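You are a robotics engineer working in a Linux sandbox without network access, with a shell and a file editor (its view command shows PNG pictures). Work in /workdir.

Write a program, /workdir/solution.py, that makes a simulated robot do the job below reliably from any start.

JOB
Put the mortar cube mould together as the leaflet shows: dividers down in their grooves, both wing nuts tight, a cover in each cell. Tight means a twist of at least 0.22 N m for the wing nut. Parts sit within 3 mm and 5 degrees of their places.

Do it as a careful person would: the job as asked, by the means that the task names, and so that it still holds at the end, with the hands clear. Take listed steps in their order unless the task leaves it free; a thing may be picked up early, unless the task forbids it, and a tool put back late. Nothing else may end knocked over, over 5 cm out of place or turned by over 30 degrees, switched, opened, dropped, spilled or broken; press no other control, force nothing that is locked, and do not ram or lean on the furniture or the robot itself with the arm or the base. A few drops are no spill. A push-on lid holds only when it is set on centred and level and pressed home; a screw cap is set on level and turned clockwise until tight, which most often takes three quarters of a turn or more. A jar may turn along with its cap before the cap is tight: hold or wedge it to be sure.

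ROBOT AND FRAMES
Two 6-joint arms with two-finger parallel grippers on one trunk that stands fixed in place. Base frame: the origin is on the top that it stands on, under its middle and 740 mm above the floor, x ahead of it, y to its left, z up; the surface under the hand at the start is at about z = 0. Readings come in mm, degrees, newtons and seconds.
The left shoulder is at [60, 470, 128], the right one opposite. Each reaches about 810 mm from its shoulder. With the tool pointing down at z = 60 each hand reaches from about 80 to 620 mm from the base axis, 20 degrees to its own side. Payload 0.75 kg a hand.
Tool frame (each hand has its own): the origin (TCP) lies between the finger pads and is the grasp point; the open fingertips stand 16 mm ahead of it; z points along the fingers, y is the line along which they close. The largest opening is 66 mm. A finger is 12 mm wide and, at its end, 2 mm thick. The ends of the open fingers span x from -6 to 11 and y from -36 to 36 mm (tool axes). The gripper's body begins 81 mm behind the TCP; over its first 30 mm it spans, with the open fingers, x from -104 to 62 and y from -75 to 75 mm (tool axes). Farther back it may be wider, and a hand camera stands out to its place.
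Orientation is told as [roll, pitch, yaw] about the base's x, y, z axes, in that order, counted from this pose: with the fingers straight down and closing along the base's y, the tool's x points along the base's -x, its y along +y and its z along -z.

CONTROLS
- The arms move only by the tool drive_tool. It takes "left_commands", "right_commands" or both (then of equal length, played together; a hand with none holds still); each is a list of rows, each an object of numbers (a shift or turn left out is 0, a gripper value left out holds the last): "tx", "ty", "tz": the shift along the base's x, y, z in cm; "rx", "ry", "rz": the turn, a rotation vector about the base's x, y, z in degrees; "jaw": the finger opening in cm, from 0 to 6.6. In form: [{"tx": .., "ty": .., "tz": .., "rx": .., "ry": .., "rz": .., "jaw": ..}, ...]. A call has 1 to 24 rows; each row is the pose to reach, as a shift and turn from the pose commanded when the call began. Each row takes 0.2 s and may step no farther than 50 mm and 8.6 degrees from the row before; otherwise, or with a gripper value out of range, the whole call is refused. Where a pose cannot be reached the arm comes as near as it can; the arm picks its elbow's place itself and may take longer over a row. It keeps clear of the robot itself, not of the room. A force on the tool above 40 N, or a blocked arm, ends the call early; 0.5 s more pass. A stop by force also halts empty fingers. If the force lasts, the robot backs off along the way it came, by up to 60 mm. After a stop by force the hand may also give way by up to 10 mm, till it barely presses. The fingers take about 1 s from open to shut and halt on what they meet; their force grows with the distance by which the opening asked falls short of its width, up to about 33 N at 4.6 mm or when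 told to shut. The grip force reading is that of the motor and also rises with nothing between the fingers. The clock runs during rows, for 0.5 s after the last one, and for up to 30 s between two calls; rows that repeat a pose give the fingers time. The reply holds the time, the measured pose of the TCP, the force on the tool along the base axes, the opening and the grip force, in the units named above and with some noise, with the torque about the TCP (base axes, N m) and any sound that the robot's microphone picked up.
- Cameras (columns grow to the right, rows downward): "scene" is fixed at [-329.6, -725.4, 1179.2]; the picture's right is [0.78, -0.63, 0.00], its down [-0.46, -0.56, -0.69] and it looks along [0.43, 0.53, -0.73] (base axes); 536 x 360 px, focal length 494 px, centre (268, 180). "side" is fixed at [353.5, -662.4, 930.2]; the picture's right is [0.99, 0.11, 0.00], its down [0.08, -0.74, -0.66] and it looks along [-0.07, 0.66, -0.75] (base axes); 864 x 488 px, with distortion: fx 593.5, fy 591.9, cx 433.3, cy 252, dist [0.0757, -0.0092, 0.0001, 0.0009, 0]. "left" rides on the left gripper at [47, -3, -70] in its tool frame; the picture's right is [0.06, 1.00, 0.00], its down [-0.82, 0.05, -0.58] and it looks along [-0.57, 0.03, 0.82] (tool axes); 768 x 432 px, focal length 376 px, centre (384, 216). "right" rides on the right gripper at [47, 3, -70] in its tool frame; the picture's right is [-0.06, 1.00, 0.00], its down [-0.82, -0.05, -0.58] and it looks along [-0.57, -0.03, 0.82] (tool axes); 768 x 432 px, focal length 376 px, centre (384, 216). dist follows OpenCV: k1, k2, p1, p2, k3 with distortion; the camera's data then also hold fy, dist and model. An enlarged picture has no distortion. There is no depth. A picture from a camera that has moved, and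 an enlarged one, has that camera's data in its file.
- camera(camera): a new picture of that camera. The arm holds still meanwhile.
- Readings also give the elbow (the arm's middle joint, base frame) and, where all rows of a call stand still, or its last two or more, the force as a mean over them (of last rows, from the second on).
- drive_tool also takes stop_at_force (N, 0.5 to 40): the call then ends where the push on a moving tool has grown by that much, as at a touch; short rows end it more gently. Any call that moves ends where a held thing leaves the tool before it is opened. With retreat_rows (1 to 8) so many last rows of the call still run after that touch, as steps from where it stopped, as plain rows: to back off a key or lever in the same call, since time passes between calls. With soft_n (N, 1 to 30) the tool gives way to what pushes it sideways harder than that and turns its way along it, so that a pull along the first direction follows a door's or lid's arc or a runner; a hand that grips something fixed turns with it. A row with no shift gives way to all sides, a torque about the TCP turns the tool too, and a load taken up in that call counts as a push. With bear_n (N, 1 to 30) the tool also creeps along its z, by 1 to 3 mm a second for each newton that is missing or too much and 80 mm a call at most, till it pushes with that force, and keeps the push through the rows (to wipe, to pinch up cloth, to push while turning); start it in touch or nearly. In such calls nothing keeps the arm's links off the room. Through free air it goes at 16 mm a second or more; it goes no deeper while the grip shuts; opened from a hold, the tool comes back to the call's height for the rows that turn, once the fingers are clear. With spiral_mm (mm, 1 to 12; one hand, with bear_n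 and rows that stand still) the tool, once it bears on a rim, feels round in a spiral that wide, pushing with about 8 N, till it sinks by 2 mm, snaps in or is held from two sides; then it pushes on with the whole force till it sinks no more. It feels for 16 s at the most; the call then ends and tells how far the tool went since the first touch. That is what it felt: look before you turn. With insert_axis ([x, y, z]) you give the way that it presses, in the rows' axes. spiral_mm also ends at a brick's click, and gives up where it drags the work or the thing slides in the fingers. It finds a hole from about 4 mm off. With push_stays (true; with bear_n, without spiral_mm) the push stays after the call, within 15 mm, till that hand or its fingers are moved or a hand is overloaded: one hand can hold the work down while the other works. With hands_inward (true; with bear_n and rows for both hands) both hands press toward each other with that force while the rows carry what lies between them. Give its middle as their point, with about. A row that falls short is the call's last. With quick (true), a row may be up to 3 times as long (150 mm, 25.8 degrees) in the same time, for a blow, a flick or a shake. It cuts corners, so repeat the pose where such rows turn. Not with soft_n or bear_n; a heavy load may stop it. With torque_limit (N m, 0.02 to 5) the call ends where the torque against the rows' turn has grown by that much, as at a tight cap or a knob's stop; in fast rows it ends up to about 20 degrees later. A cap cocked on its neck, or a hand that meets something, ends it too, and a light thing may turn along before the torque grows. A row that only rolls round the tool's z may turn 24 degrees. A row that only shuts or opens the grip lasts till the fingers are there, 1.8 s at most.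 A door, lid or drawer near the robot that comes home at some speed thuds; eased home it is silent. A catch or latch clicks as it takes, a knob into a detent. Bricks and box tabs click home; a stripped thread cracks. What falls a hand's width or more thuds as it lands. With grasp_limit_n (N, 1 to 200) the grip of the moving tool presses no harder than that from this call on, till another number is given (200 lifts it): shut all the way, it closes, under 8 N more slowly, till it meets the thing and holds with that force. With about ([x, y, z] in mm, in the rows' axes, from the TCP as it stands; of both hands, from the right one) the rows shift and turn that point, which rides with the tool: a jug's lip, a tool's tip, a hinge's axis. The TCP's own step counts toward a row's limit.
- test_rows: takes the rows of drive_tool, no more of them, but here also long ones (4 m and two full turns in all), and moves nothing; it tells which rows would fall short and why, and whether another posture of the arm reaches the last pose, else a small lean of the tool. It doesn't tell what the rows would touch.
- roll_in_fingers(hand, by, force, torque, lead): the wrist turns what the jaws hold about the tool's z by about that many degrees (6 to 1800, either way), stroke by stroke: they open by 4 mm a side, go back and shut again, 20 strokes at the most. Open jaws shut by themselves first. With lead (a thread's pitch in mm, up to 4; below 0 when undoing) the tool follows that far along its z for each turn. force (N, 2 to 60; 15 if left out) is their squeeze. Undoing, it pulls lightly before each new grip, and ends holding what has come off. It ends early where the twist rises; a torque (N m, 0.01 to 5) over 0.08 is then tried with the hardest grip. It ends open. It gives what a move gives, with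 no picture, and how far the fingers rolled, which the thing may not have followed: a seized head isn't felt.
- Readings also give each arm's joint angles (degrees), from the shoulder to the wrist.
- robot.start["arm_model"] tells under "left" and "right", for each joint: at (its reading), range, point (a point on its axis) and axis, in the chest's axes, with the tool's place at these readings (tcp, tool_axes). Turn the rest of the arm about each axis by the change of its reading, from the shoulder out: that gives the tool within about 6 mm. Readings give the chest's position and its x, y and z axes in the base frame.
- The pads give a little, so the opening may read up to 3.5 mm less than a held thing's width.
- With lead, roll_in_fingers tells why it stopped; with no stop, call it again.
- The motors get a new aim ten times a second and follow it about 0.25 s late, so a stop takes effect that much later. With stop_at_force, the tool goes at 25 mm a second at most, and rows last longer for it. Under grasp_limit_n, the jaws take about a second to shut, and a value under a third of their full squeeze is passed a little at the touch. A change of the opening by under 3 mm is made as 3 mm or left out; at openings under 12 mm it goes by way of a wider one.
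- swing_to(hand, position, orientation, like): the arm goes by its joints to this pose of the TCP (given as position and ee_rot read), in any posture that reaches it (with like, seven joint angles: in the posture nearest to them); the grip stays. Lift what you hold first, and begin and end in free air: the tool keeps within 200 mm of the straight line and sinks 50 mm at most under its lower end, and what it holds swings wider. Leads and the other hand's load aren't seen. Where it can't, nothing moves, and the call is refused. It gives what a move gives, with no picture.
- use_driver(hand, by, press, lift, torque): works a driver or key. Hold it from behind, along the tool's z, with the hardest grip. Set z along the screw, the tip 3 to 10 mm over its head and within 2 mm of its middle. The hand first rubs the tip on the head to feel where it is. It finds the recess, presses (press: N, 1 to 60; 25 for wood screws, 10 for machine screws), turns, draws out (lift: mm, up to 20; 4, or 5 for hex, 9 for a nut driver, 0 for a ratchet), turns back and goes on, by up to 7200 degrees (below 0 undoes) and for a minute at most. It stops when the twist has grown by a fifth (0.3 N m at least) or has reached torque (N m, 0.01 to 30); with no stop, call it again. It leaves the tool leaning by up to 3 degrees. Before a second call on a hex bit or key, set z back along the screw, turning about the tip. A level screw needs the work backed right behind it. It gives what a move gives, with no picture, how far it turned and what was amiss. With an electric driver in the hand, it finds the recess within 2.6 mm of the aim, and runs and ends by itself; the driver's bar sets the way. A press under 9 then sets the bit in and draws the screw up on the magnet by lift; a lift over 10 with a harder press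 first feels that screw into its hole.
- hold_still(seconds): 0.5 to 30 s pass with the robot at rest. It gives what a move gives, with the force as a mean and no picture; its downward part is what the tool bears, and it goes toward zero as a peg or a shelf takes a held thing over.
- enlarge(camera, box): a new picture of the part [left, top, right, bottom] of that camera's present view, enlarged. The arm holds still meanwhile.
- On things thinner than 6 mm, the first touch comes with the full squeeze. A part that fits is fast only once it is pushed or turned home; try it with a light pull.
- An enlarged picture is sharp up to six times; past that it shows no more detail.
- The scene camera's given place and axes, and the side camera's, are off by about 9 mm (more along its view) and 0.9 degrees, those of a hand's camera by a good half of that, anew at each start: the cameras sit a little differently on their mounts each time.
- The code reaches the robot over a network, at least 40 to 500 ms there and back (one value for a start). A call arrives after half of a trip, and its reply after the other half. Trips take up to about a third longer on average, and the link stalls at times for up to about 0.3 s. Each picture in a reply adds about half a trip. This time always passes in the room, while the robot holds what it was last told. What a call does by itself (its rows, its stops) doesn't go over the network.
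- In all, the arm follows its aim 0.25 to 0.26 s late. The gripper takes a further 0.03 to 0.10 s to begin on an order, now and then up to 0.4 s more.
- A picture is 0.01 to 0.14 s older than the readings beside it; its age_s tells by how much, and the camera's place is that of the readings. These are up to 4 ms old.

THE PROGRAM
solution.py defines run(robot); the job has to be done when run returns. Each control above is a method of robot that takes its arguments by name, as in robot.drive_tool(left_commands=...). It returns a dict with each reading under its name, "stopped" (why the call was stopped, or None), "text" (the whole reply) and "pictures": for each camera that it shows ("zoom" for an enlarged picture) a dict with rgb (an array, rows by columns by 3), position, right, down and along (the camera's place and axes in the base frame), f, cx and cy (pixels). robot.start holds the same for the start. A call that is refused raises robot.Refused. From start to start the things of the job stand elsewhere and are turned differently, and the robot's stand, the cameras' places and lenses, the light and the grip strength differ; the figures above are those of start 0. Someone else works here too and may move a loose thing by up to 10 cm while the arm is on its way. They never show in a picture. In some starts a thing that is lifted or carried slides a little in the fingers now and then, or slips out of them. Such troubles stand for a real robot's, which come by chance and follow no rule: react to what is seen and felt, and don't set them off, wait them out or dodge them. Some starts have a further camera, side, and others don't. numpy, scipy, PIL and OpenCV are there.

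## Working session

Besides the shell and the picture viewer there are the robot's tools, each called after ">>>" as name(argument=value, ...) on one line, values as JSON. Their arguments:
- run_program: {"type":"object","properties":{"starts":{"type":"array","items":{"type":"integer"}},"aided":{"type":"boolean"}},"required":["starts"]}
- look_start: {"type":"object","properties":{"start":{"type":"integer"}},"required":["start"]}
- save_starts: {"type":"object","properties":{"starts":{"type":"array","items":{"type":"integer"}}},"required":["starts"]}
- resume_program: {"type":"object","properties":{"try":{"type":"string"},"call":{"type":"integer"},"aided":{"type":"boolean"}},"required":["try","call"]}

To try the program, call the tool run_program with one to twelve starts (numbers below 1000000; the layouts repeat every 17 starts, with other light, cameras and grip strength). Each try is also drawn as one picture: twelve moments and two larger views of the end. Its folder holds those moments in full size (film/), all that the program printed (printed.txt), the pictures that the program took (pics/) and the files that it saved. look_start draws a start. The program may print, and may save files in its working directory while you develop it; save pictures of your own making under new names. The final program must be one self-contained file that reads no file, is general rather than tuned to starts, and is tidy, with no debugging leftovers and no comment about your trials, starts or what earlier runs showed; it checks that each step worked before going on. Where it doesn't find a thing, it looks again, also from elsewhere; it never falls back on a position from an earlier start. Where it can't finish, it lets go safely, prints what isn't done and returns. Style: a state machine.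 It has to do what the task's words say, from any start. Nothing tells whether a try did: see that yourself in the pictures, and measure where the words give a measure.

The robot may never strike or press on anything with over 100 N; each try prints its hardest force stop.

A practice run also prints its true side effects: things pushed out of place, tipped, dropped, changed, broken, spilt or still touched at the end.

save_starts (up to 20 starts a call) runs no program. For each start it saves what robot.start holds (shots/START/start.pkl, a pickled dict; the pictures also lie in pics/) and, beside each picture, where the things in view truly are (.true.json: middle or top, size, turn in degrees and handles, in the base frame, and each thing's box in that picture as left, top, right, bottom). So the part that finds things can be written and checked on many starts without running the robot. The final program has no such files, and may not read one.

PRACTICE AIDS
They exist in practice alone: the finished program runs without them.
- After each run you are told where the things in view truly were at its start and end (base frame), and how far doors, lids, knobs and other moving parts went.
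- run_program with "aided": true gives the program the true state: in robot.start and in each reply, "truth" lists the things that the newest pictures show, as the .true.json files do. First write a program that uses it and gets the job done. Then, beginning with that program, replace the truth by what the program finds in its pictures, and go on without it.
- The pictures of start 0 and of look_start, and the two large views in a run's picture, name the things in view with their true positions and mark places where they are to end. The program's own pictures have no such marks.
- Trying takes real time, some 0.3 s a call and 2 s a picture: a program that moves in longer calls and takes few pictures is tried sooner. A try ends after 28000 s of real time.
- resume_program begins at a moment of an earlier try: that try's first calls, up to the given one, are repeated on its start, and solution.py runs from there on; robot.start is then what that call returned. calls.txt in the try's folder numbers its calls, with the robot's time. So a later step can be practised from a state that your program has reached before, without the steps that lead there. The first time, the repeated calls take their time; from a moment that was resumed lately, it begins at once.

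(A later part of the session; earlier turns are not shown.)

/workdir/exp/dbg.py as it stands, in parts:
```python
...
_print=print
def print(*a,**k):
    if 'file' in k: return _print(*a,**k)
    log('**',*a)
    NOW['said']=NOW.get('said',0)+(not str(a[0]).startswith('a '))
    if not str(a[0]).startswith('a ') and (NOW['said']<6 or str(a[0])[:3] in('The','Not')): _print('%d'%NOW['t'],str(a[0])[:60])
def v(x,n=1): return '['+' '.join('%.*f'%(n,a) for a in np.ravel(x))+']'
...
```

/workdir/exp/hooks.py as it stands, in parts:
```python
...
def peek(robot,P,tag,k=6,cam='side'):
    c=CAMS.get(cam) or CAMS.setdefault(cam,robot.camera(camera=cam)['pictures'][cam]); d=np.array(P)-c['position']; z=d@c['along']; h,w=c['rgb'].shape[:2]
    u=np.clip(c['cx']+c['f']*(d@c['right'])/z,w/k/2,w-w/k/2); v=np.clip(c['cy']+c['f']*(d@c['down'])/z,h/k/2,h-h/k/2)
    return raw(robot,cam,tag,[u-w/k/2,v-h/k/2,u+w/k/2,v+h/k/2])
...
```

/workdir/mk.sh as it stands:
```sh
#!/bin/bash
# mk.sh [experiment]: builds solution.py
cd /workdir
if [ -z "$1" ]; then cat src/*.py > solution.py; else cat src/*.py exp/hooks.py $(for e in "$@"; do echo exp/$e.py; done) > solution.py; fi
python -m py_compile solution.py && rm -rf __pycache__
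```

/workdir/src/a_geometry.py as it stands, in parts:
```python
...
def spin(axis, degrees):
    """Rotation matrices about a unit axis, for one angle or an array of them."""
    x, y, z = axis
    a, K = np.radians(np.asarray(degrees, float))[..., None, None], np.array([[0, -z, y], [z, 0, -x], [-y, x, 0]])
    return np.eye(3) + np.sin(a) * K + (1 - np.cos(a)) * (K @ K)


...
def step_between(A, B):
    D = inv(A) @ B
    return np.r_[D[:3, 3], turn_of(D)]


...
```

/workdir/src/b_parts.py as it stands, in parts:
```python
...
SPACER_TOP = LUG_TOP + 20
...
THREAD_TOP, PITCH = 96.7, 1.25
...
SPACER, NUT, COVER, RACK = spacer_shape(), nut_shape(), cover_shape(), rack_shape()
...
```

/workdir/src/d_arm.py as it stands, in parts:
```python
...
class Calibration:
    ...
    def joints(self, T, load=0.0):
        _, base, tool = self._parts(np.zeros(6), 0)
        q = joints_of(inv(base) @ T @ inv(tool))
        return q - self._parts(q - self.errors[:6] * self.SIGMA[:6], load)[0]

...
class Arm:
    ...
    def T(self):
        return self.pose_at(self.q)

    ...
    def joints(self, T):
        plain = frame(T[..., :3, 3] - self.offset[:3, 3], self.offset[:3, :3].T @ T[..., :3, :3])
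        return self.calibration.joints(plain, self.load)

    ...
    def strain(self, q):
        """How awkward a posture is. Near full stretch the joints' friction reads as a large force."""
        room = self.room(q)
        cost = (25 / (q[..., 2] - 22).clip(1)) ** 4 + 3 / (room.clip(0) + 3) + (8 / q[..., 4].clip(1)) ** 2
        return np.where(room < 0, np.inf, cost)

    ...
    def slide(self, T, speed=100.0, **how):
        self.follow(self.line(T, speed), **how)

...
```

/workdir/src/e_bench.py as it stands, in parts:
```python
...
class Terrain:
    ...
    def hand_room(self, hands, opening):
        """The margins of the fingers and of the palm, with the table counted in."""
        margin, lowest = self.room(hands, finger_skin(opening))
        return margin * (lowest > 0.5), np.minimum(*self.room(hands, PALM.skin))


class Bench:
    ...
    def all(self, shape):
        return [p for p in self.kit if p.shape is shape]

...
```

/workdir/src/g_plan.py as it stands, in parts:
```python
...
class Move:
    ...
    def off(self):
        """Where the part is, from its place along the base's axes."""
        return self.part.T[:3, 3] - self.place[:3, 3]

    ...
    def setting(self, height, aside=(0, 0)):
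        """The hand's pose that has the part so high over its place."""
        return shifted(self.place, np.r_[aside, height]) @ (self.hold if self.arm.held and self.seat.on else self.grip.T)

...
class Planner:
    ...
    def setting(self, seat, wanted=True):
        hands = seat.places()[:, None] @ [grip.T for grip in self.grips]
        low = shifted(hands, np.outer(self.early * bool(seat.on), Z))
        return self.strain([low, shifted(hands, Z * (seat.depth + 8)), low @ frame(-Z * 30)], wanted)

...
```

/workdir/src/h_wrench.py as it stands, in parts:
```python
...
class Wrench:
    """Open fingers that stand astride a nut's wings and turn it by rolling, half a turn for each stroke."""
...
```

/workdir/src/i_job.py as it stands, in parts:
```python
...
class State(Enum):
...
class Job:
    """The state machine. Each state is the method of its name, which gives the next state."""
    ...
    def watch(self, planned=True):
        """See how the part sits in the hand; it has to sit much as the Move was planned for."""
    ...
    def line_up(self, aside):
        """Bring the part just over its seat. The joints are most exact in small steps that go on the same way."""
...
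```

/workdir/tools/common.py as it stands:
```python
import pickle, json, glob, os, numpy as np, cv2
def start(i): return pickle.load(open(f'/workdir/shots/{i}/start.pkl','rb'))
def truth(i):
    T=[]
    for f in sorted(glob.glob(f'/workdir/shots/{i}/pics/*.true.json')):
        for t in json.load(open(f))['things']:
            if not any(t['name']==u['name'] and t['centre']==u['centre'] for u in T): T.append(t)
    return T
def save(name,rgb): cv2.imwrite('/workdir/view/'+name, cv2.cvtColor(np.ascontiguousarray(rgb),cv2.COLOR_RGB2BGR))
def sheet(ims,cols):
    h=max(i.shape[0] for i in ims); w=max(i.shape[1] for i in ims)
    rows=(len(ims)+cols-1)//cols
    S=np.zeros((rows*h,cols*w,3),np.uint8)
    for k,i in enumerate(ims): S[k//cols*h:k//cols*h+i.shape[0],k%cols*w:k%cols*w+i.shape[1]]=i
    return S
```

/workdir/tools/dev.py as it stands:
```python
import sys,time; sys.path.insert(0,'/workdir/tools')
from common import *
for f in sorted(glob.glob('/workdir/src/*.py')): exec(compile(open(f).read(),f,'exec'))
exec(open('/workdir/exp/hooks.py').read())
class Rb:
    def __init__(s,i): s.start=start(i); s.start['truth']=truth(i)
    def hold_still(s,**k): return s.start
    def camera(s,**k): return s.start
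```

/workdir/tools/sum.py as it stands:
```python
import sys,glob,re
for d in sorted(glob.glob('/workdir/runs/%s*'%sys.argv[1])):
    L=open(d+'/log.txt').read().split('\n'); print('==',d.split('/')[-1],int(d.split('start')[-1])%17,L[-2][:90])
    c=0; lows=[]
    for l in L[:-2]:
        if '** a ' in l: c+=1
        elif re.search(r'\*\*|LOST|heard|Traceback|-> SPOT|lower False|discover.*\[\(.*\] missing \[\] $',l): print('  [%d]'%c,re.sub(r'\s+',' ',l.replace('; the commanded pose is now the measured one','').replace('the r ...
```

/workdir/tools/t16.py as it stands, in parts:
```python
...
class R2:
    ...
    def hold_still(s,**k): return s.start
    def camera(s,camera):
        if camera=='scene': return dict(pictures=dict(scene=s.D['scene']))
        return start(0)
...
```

View /workdir/view/b.png

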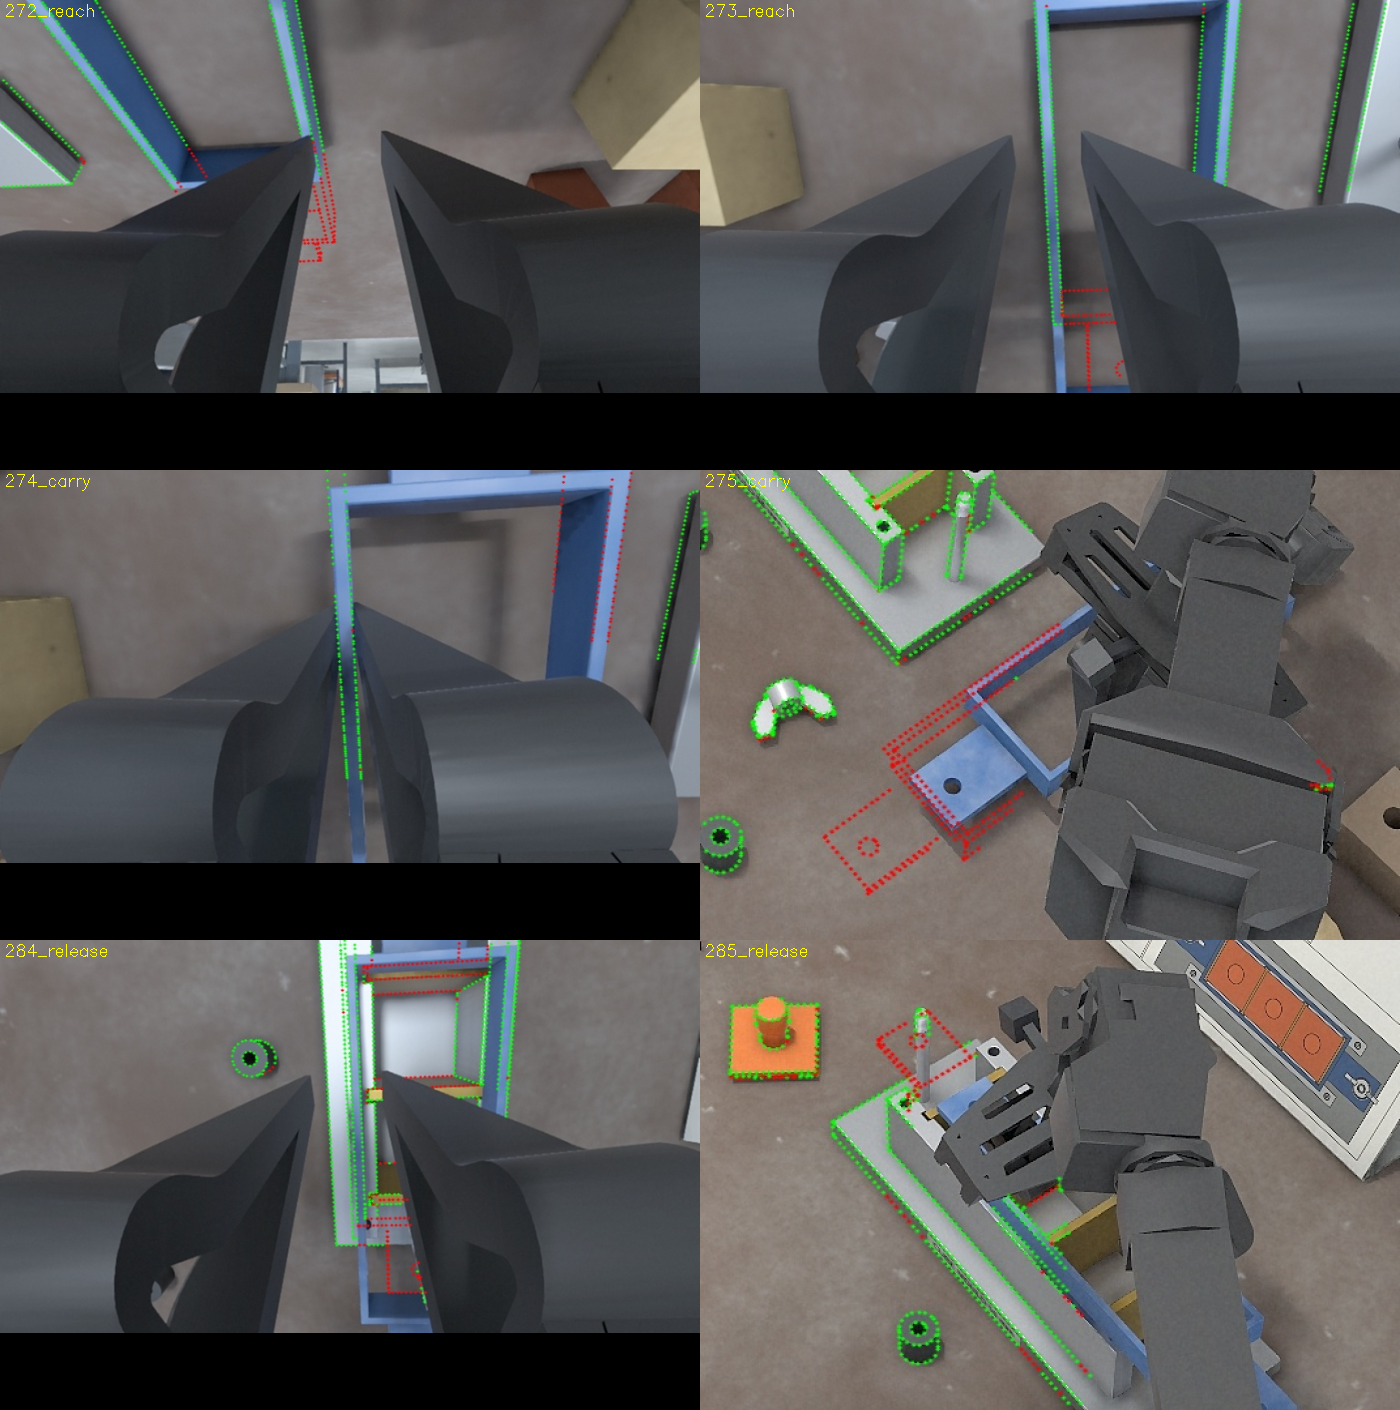

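View /workdir/view/a.png

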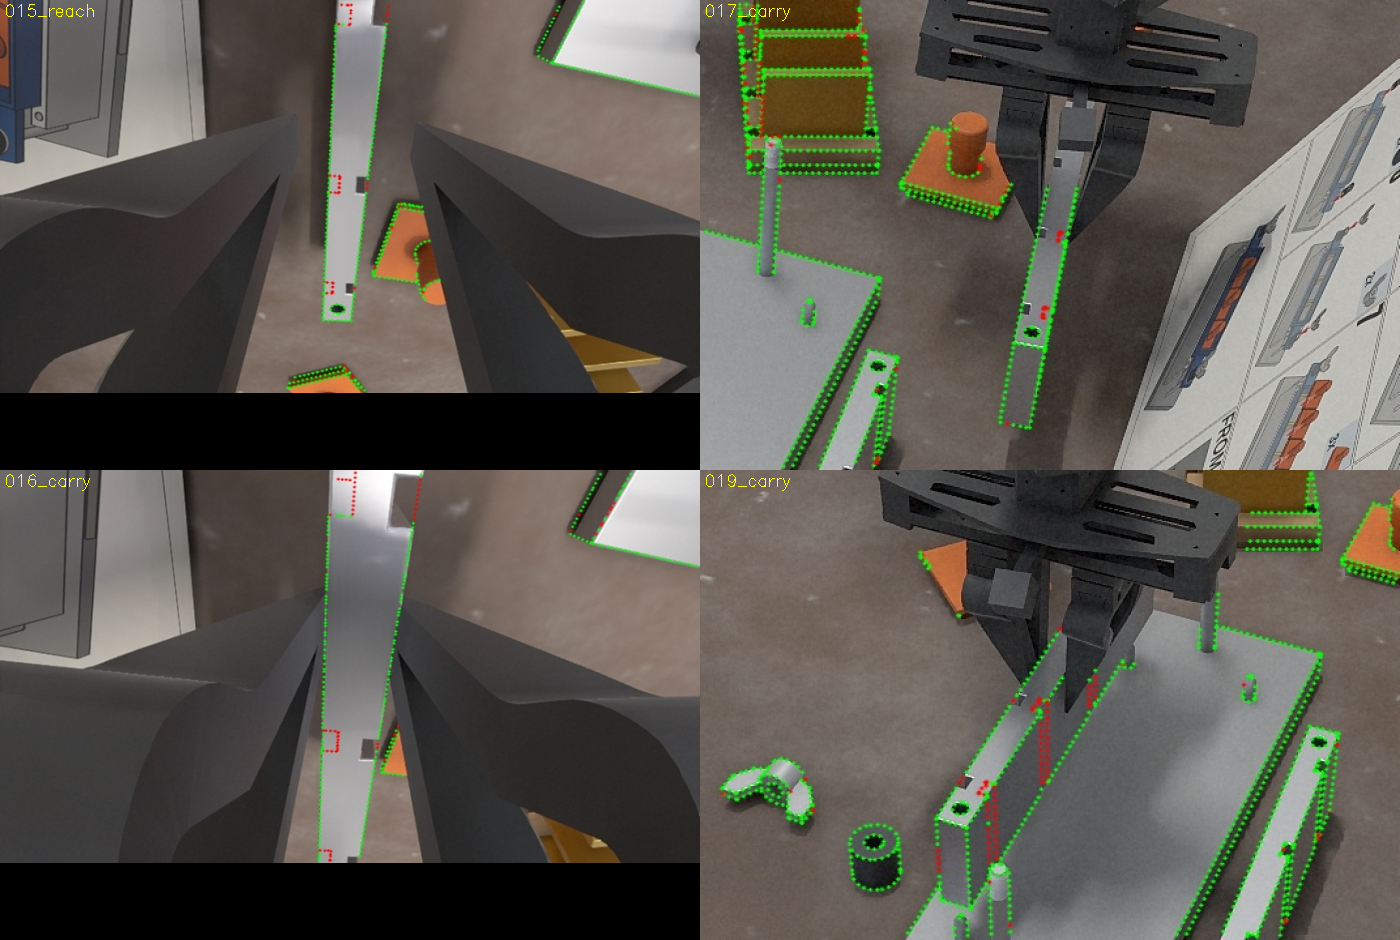

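```bash
cd /workdir; df -h . | tail -1; du -sh runs; grep -n " from \|plan div\|\*\*" runs/033_start80/log.txt | tail -22 | sed 's/stopped: .*row/row/' | cut -c1-250; python tools/sum.py 033_start8[1-4] | grep -v "divider\|lower False" | cut -c1-150 | head -30
```

```text
/dev/vda        252G  6.4G   75G   8% /
4.6G	runs
231: 278  466.7   plan divider left at [129 316 5] -> seat [354 49 14] tilt 10/10 q3 148/76 cost 1.5 early 0 0.1s
235: 279  469.2    from [-53.8 -23.2 141.6 -9.7 68.2 -60.2] to [-54.5 -25.1 141.6 -9.7 68.0 -60.1] rows 1 row4 [-54.5 -25.1 141.6 -9.7 68.0 -60.1] now [-53.9 -23.2 141.6 -9.5 68.1 -58.5] F [7.4 -5.5 -7.0]
236: 279  469.2 ** reach: the left hand was row 4 (left hand): the arm was blocked (upper arm on something outside); the commanded pose is now the measured one
240: 283  471.8   plan divider left at [129 316 5] -> seat [354 49 14] tilt 10/10 q3 148/76 cost 1.5 early 0 0.1s
244: 284  474.3    from [-53.8 -23.2 141.6 -9.6 68.1 -58.4] to [-54.5 -25.1 141.6 -9.7 68.0 -60.1] rows 1 row4 [-54.5 -25.1 141.6 -9.7 68.0 -60.1] now [-53.7 -23.1 141.6 -9.8 68.3 -58.7] F [4.5 -2.9 -5.7]
245: 284  474.3 ** reach: the left hand was row 4 (left hand): the arm was blocked (upper arm on something outside); the commanded pose is now the measured one
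249: 288  476.9   plan divider left at [129 316 5] -> seat [354 49 14] tilt 10/10 q3 148/76 cost 1.5 early 0 0.1s
253: 289  479.4    from [-53.8 -23.2 141.6 -9.7 68.2 -59.1] to [-54.5 -25.1 141.6 -9.7 68.0 -60.1] rows 1 row4 [-54.5 -25.1 141.6 -9.7 68.0 -60.1] now [-53.8 -23.2 141.6 -9.4 68.5 -59.5] F [2.4 1.0 -2.2]
254: 289  479.4 ** reach: the left hand was row 4 (left hand): the arm was blocked (upper arm on something outside); the commanded pose is now the measured one
258: 293  481.9   plan divider left at [129 316 5] -> seat [354 49 14] tilt 10/10 q3 148/76 cost 1.5 early 0 0.1s
262: 294  484.3    from [-53.8 -23.1 141.6 -9.4 68.5 -59.5] to [-54.5 -25.1 141.6 -9.7 68.0 -60.1] rows 1 row4 [-54.5 -25.1 141.6 -9.7 68.0 -60.1] now [-53.8 -23.2 141.7 -9.7 68.2 -59.1] F [3.3 -0.4 -3.6]
263: 294  484.3 ** reach: the left hand was row 4 (left hand): the arm was blocked (upper arm on something outside); the commanded pose is now the measured one
267: 298  486.9   plan divider left at [129 316 5] -> seat [354 49 14] tilt 10/10 q3 148/76 cost 1.5 early 0 0.2s
271: 299  489.4    from [-53.8 -23.1 141.7 -9.6 68.3 -59.3] to [-54.5 -25.1 141.6 -9.7 68.0 -60.1] rows 1 row4 [-54.5 -25.1 141.6 -9.7 68.0 -60.1] now [-53.7 -23.2 141.6 -9.9 68.4 -58.6] F [2.1 0.1 -5.6]
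272: 299  489.4 ** reach: the left hand was row 4 (left hand): the arm was blocked (upper arm on something outside); the commanded pose is now the measured one
276: 303  491.9   plan divider left at [129 316 5] -> seat [354 49 14] tilt 10/10 q3 148/76 cost 1.5 early 0 0.2s
280: 304  494.8    from [-53.8 -23.2 141.6 -9.8 68.4 -59.1] to [-54.5 -25.1 141.6 -9.7 68.0 -60.1] rows 1 row4 [-54.5 -25.1 141.6 -9.7 68.0 -60.1] now [-53.8 -23.2 141.7 -9.6 68.2 -59.1] F [-0.8 -2.6 0.1]
281: 304  494.8 ** reach: the left hand was row 4 (left hand): the arm was blocked (upper arm on something outside); the commanded pose is now the measured one
285: 308  497.3   plan divider left at [129 316 5] -> seat [354 49 14] tilt 10/10 q3 148/76 cost 1.5 early 0 0.1s
289: 309  500.1    from [-53.8 -23.2 141.6 -9.5 68.2 -58.5] to [-54.5 -25.1 141.6 -9.7 68.0 -60.1] rows 1 row4 [-54.5 -25.1 141.6 -9.7 68.0 -60.1] now [-53.8 -23.1 141.6 -9.7 68.2 -57.9] F [-0.6 -1.6 0.1]
290: 309  500.1 ** reach: the left hand was row 4 (left hand): the arm was blocked (upper arm on something outside); the commanded pose is now the measured one
295: 312  507.2 ** Not done: divider, divider, divider, collar, spacer, spacer, wing nut, wing nut, cover, cover, cover, tightening the wing nuts
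== 033_start81 13 1217 2225.9 ** The mould is together.
  [1]  125 219.2 plan wall right at [508 -58 0] -> SPOT [190 30 0] tilt 20/20 q3 59/67 cost 7.6 early 0 0.7s
  [1]  139 246.4 plan wall right at [508 -64 29] -> SPOT [190 30 0] tilt 20/19 q3 59/68 cost 6.4 early 0 0.7s
== 033_start82 14  804 1470.8 ** Not done: cover, cover, cover, tightening the wing nuts
  [7]  575 1102.6 ** release: the spacer does not sit right
  [8]  659 1240.4 ** release: the spacer does not sit right
  [11]  778 1423.5 ** tighten: no room to turn a wing nut
  [11]  780 1427.9 ** tighten: no room to turn a wing nut
  [11]  782 1430.8 ** tighten: no room to turn a wing nut
  [11]  784 1433.7 ** tighten: no room to turn a wing nut
  [11]  786 1436.7 ** tighten: no room to turn a wing nut
  [11]  788 1439.6 ** tighten: no room to turn a wing nut
  [11]  790 1442.5 ** tighten: no room to turn a wing nut
  [11]  792 1445.5 ** tighten: no room to turn a wing nut
  [11]  794 1448.5 ** tighten: no room to turn a wing nut
  [11]  796 1451.4 ** tighten: no room to turn a wing nut
  [11]  798 1454.3 ** tighten: no room to turn a wing nut
  [11]  800 1457.3 ** tighten: no room to turn a wing nut
== 033_start83 15 1097 1895.2 ** The mould is together.
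  [0]  68 130.5 discover 0.8s [('collar', '[372 -253 0]')] missing [] 
  [0]  104 198.7 LOST wall [488 -71 0] [0.23 873.78]
  [1]  150 253.9 discover 1.3s [('wall', '[474 -73 0]')] missing [] 
  [1]  152 253.9 plan wall right at [474 -73 0] -> SPOT [190 -10 0] tilt 20/20 q3 68/63 cost 7.5 early 0 1.0s
  [1]  162 269.9 plan wall right at [475 -72 29] -> SPOT [190 -10 0] tilt 21/20 q3 66/64 cost 6.7 early 0 1.0s
  [10]  666 1011.6 plan wing nut right at [158 -144 9] -> SPOT [230 -162 9] tilt 20/20 q3 126/128 cost 10.4 early 0 3.6s
  [10]  679 1040.8 LOST plate [380 53 0] [0.07 105.29]
  [10]  679 1040.8 LOST collar [381 54 64] [0.00 0.00]
  [10]  679 1040.8 LOST wall [349 53 14] [0.01 14.25]
  [10]  679 1040.8 LOST wall [413 54 14] [0.00 0.00]
  [10]  679 1040.8 LOST wing nut [383 -73 97] [0.00 0.00]
```

```bash
cd /workdir; ls runs/033_start82/pics | head -8; ls runs/033_start82/pics | wc -l; cat runs/033_start82/pics/$(ls runs/033_start82/pics | grep zoom.json | tail -1); ls -la runs/033_start82/*.pkl | tail -3; grep -n -B3 "spacer does not sit" runs/033_start82/log.txt | cut -c1-220; du -sh runs/033_start82
```

```text
000_left.json
000_left.png
000_right.json
000_right.png
000_scene.json
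000_scene.png
000_side.json
000_side.png
636
{"position": [-128.4, -554.9, 906.0], "right": [0.7527, -0.6584, 0.0], "down": [-0.4814, -0.5503, -0.6822], "along": [0.4492, 0.5134, -0.7312], "f": 2675.9, "cx": 901.1, "cy": -80.2, "age_s": 0.099}-rw-r--r-- 1 agent agent 645062 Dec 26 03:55 runs/033_start82/job_0792_choose.pkl
-rw-r--r-- 1 agent agent 645062 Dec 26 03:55 runs/033_start82/job_0796_choose.pkl
-rw-r--r-- 1 agent agent 645062 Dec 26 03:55 runs/033_start82/job_0800_choose.pkl
395- 570 1096.1 RELEASE
396- 575 1102.6   look#223 x2 l hand [-0.6 0.1 -0.2 -0.1 0.1 -0.1] sup [0.85 6012.38] 1.5s | spacer [0.6 0.5 12.5 -0.7 -0.3 0.0] sup [0.89 285.15] gap 37.8 truth [338.0, 46.0, 92.0] yaw -78.0 tilt 1 (me [352 64 93] 136)
397- 575 1102.6   takes False [ 0.6  0.5 12.5 -0.7 -0.3  0. ]
398: 575 1102.6 ** release: the spacer does not sit right
--
449- 654 1234.2 RELEASE
450- 659 1240.4   look#251 x3 r hand [0.3 0.1 -0.7 -0.2 0.1 -0.1] sup [0.82 3078.57] 2.1s | spacer [1.1 0.5 12.3 -0.0 0.5 -0.0] sup [0.80 266.77] gap 37.8 truth [87.0, 41.0, 92.0] yaw 165.0 tilt 1 (me [100 61 92] 76)
451- 659 1240.4   takes False [ 1.1  0.5 12.3 -0.   0.5 -0. ]
452: 659 1240.4 ** release: the spacer does not sit right
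179M	runs/033_start82
```

```bash
cd /workdir; sed -n '384,394p;441,448p' runs/033_start82/log.txt | sed -E 's/dq \[[^]]*\] err \[[^]]*\]//' | cut -c1-220; ls runs/033_start82/pics | tail -3; cat > tools/rp.py <<'EOF'
from dev import *
import pickle
class Up(pickle.Unpickler):
    def persistent_load(s,k): return None if k=='robot' else np.zeros(k[1],np.uint8) if isinstance(k,tuple) else globals()[k]
    def find_class(s,m,n): return globals()[n] if n in globals() and 'numpy' not in m else super().find_class(m,n)
def load(p): return Up(open(sorted(glob.glob('/workdir/runs/'+p))[-1],'rb')).load()
EOF
cd tools; cat > t25.py <<'EOF'
from rp import *
j=load('033_start82/job_0800*'); b=j.bench
for nut in b.all(NUT):
    w=Wrench.__new__(Wrench); w.bench,w.nut=b,nut; print(nut.T[:3,3], [a.calibration.shift for a in b.arms])
    terrain, rolls = b.terrain(but=nut), np.arange(-162.0, 163, 6)
    if nut.T[0,3]>200: continue
    for arm in b.arms:
      for tilt in (14,21,28,35,42):
        o=[]
        for az in range(0,360,30):
            axis=spin(spin(Z,az)@X,tilt)@-Z
            hands = np.array([w.hands(arm, axis, rolls, lift) for lift in (SPACER_TOP - THREAD_TOP, w.LIFT)])
            q=arm.joints(hands)*(1-w.ROLL); strain = arm.strain(q).max()
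            f,p=terrain.hand_room(hands,w.GAP); runs,c=ndimage.label(((f>1)&(p>10)).all(0)); span=max((rolls[runs==k+1] for k in range(c)),key=len,default=[0])
            o.append('%3d%s'%(np.ptp(span),'*' if np.isfinite(strain) else 'j%d'%np.argmin(np.minimum(q-arm.low,arm.high-q).min((0,1)))))
        print(arm.name,tilt,' '.join(o))
EOF
python t25.py
```

```text
 559 1085.5      slide [1.2 -0.7 3.7]  F [-3 6 -8] 
 560 1086.8      slide [-0.1 0.2 -2.9]  F [13 -19 3] 
 562 1086.8   look#217 x1 l hand [0.3 0.1 -0.4 0.0 -0.2 0.1] sup [0.87 3746.59] 0.7s | spacer [0.3 -0.0 -0.5 -0.1 0.1 -0.0] sup [0.95 156.25] gap 19.9 truth [339.0, 46.0, 112.0] yaw -75.0 tilt 0 (me [353 64 113] 136)
 563 1089.5      slide [0.7 0.3 0.8]  F [12 -17 3] 
 564 1090.7      slide [-0.6 0.6 -3.8]  F [4 -5 5] 
 564 1090.7   entry [1.0 -0.0 25.2 0.1 -0.2 -0.0]
 565 1092.1      slide [0.1 0.0 1.0]  F [0 0 4] push
 567 1092.1   look#219 x1 l hand [-0.1 0.3 0.2 0.1 0.1 0.0] sup [0.87 3546.36] 0.7s | spacer [0.0 -0.0 -0.0 0.3 -0.0 0.0] sup [0.95 149.38] gap 19.9 truth [339.0, 46.0, 101.0] yaw -75.0 tilt 0 (me [352 64 101] 136)
 568 1096.1      slide [0.0 -0.9 8.1]  F [6 -9 19] push
 570 1096.1   look#221 x1 l hand [0.2 -0.1 -0.3 0.0 -0.0 -0.0] sup [0.86 3427.27] 0.7s | spacer [0.0 0.0 -0.2 -0.3 -1.3 0.0] sup [0.93 150.05] gap 19.9 truth [339.0, 46.0, 92.0] yaw -77.0 tilt 1 (me [353 64 93] 136)
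 570 1096.1   lower True [-0.7 0.6 12.6 1.0 -0.6 0.0] F [6.2 -9.4 18.6]
 647 1227.0      slide [0.8 -0.2 -0.6]  F [7 22 1] 
 648 1228.2      slide [-0.3 -0.4 1.9]  F [2 4 1] 
 648 1228.2   entry [-0.5 0.2 30.9 -0.0 -0.1 0.3]
 649 1230.4      slide [-0.3 0.9 -0.5]  F [2 4 6] push
 651 1230.4   look#247 x1 r hand [-0.2 0.2 0.1 0.0 -0.0 -0.1] sup [0.84 1535.18] 0.5s | spacer [0.1 0.0 -0.1 -0.1 -0.1 -0.1] sup [0.94 184.30] gap 20.7 truth [86.0, 41.0, 100.0] yaw 166.0 tilt 1 (me [100 61 100] 76)
 652 1234.2      slide [0.1 1.3 7.8]  F [6 8 17] push
 654 1234.2   look#249 x1 r hand [0.1 -0.2 -0.2 0.1 -0.0 0.1] sup [0.85 1455.34] 0.4s | spacer [-0.0 -0.0 0.0 -0.1 -0.0 -0.0] sup [0.94 186.66] gap 20.7 truth [87.0, 41.0, 92.0] yaw 165.0 tilt 1 (me [101 61 92] 76)
 654 1234.2   lower True [1.5 0.5 12.1 0.8 -0.7 -0.3] F [5.8 8.0 17.2]
834_right.png
835_zoom.json
835_zoom.png
[100.69  60.34  96.7 ] [array([19.03, 24.32, -0.  ]), array([ 9.79, 21.14, -0.  ])]
left 14   0j0  12j0  90j0 102j0 108j0 102j0  18j0   0j0   0j0   0j0   0j0   0j0
left 21   0j0  72j0 216j0 222j0 222j0 114j0  30j0   0j0   0j0   0j0   0j0   0j0
left 28   0j0  84j0 222j0 252j0 240j0 222j0  96j0   0j0   0j0   0j0   0j0   0j0
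left 35   0j0  54j0 144j0 144* 144* 126j0  66j0   0j0   0j0   0j0   0j0   0j0
left 42   0j4 114j4 108* 114* 108* 114*  54j0   0j0   0j0   0j0   0j0   0j0
right 14   0j0  12j0  90j0 108j0 108j0 102j0  24j0   0j0   0j0   0j0   0j0   0j0
right 21   0j0  72j0 234j0 246j0 246j0 114j2  18j2   0j2   0j0   0j0   0j0   0j0
right 28   0j0  78j0 240j0 252j0 252j2  42j2   6j2   0j2   0j0   0j0   0j0   0j0
right 35   0j0  60j0 138* 138* 138j2  42j2   0j2   0j2   0j0   0j0   0j0   0j0
right 42   0j0 108j0 108* 108*  84j2  60j2   0j4   0j2   0j0   0j0   0j0   0j0
[352.48  64.94  96.7 ] [array([19.03, 24.32, -0.  ]), array([ 9.79, 21.14, -0.  ])]
```

```bash
cd /workdir; cat > exp/e18.py <<'EOF'
def run(robot):
    r=robot.hold_still(seconds=.5); print(r['left_position'],r['left_force'])
    r=robot.drive_tool(left_commands=[dict(jaw=0)]*3,bear_n=8,spiral_mm=2,insert_axis=[0,0,-1])
    print(r['time_s'],r['stopped'],r['left_position'],r['left_force'],[l for l in r['text'].split('\n') if not re.match('left|right|chest',l)])
    r=robot.hold_still(seconds=.5); print(r['left_position'],r['left_force'])
    p=peek(robot,[339,46,90],'z',6,'scene')
    r=robot.camera(camera='left'); print([t['centre'] for t in r['truth'] if t['name']=='spacer'])
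EOF
./mk.sh e18
```

```text
(no output)
```

>>> resume_program(try="033_start82", call=570, aided=true)

```text
start 82: the program ran to its end; ended at 1118 s after 6 calls; force stops 0; side effects: mould spacer0 is still touched; picture: runs/034_start82/film.png
truly, at the start (base frame, mm): mould plate middle [213.0, 44.0, 49.0], turned 1.0 degrees; mould wall middle [447.0, 239.0, 25.0], turned -95.0 degrees; mould wall middle [468.0, -4.0, 25.0], turned -90.0 degrees; divider middle [344.0, 286.0, 31.0], turned -112.0 degrees; divider middle [331.0, 252.0, 31.0], turned -112.0 degrees; divider middle [317.0, 219.0, 31.0], turned -112.0 degrees; divider middle [304.0, 186.0, 31.0], turned -112.0 degrees; filling collar middle [289.0, -236.0, 10.0], turned 11.0 degrees; spacer middle [144.0, 202.0, 10.0], turned 150.0 degrees; spacer middle [397.0, -35.0, 10.0], turned 90.0 degrees; cell cover middle [243.0, 447.0, 20.0], turned -150.0 degrees; cell cover middle [416.0, 573.0, 20.0], turned -38.0 degrees; cell cover middle [419.0, 414.0, 20.0], turned -128.0 degrees; wing nut middle [225.0, -53.0, 9.0], turned -2.0 degrees; wing nut middle [493.0, 221.0, 9.0], turned -94.0 degrees; pier brick middle [438.0, -359.0, 17.0], turned 93.0 degrees
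truly, at the end (base frame, mm): mould plate middle [213.0, 43.0, 49.0], turned 1.0 degrees; mould wall middle [211.0, 76.0, 39.0], turned 1.0 degrees; mould wall middle [213.0, 11.0, 39.0], turned -179.0 degrees; divider middle [184.0, 43.0, 39.0], turned 1.0 degrees; divider middle [241.0, 43.0, 39.0], turned -179.0 degrees; divider middle [296.0, 45.0, 39.0], turned 1.0 degrees; divider middle [128.0, 42.0, 39.0], turned -178.0 degrees; filling collar middle [213.0, 44.0, 74.0], turned -179.0 degrees; spacer middle [338.0, 47.0, 90.0], turned -79.0 degrees; spacer middle [397.0, -35.0, 10.0], turned 90.0 degrees; cell cover middle [243.0, 447.0, 20.0], turned -150.0 degrees; cell cover middle [416.0, 573.0, 20.0], turned -38.0 degrees; cell cover middle [419.0, 414.0, 20.0], turned -128.0 degrees; wing nut middle [225.0, -53.0, 9.0], turned -2.0 degrees; wing nut middle [493.0, 221.0, 9.0], turned -94.0 degrees; keystone middle [474.0, -780.0, 36.0], turned -95.0 degrees
[339.0, 42.0, 100.0] [5.3, -8.7, 17.4]
1115.2 None [338.9, 42.1, 99.9] [14.0, -14.6, 14.9] ['time_s: 1115.2', 'the left tool went since the first touch: [-0.1, 0.1, -0.2]']
[338.8, 42.2, 99.9] [13.4, -13.6, 14.9]
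[[338.0, 47.0, 90.0], [397.0, -35.0, 10.0]]
```

```bash
cd /workdir; ls runs/033_start82/job_05*; cat > exp/e19.py <<'EOF'
RESUME='/workdir/runs/033_start82/job_0558_insert.pkl'
def insert(self):
    m=self.move; arm=m.arm; m.seat.guided=16
    def show(tag):
        self.watch(False); t=[t for t in NOW['truth'] if t['name']=='spacer' and t['centre'][2]>50][0]
        _print(tag,v(step_between(m.place,m.part.T)[:5]),t['centre'][2],'F',v(arm.force,0))
    for aside in ((1.2,0),(0,-1.2)):
        aside=np.array(aside); self.line_up(0*aside)
        arm.slide(m.setting(22),20,relax=False,free=False); show('in')
        for h in (18,14,10,6):
            arm.slide(m.setting(h,aside),20,relax=False,free=False); show('h%d'%h)
        for a in (-aside,spin(Z,90)[:2,:2]@aside,spin(Z,-90)[:2,:2]@aside):
            if m.off[2]<9: break
            arm.slide(m.setting(6,a),20,relax=False,free=False); show('wig')
        arm.slide(m.setting(40),20); show('up')
    peek(self.robot,[339,46,85],'z',6,'scene')
    return State.DONE
Job.insert=insert
Job.finish=lambda s:0
EOF
./mk.sh dbg e19
```

```text
runs/033_start82/job_0500_carry.pkl
runs/033_start82/job_0507_insert.pkl
runs/033_start82/job_0527_choose.pkl
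runs/033_start82/job_0539_carry.pkl
runs/033_start82/job_0546_insert.pkl
runs/033_start82/job_0577_choose.pkl
runs/033_start82/job_0589_carry.pkl
runs/033_start82/job_0596_insert.pkl
```

```bash
cd /workdir && ls && cat mk.sh && wc -l src/*.py
```

```text
backup
exp
mk.sh
pics
runs
shots
solution.py
src
start0
tools
view
#!/bin/bash
# mk.sh [experiment]: builds solution.py
cd /workdir
if [ -z "$1" ]; then cat src/*.py > solution.py; else cat src/*.py exp/hooks.py $(for e in "$@"; do echo exp/$e.py; done) > solution.py; fi
python -m py_compile solution.py && rm -rf __pycache__
  230 src/a_geometry.py
  183 src/b_parts.py
  292 src/c_vision.py
  129 src/c_vision_find.py
  315 src/d_arm.py
  310 src/e_bench.py
  215 src/g_plan.py
   96 src/h_wrench.py
  343 src/i_job.py
 2113 total
```

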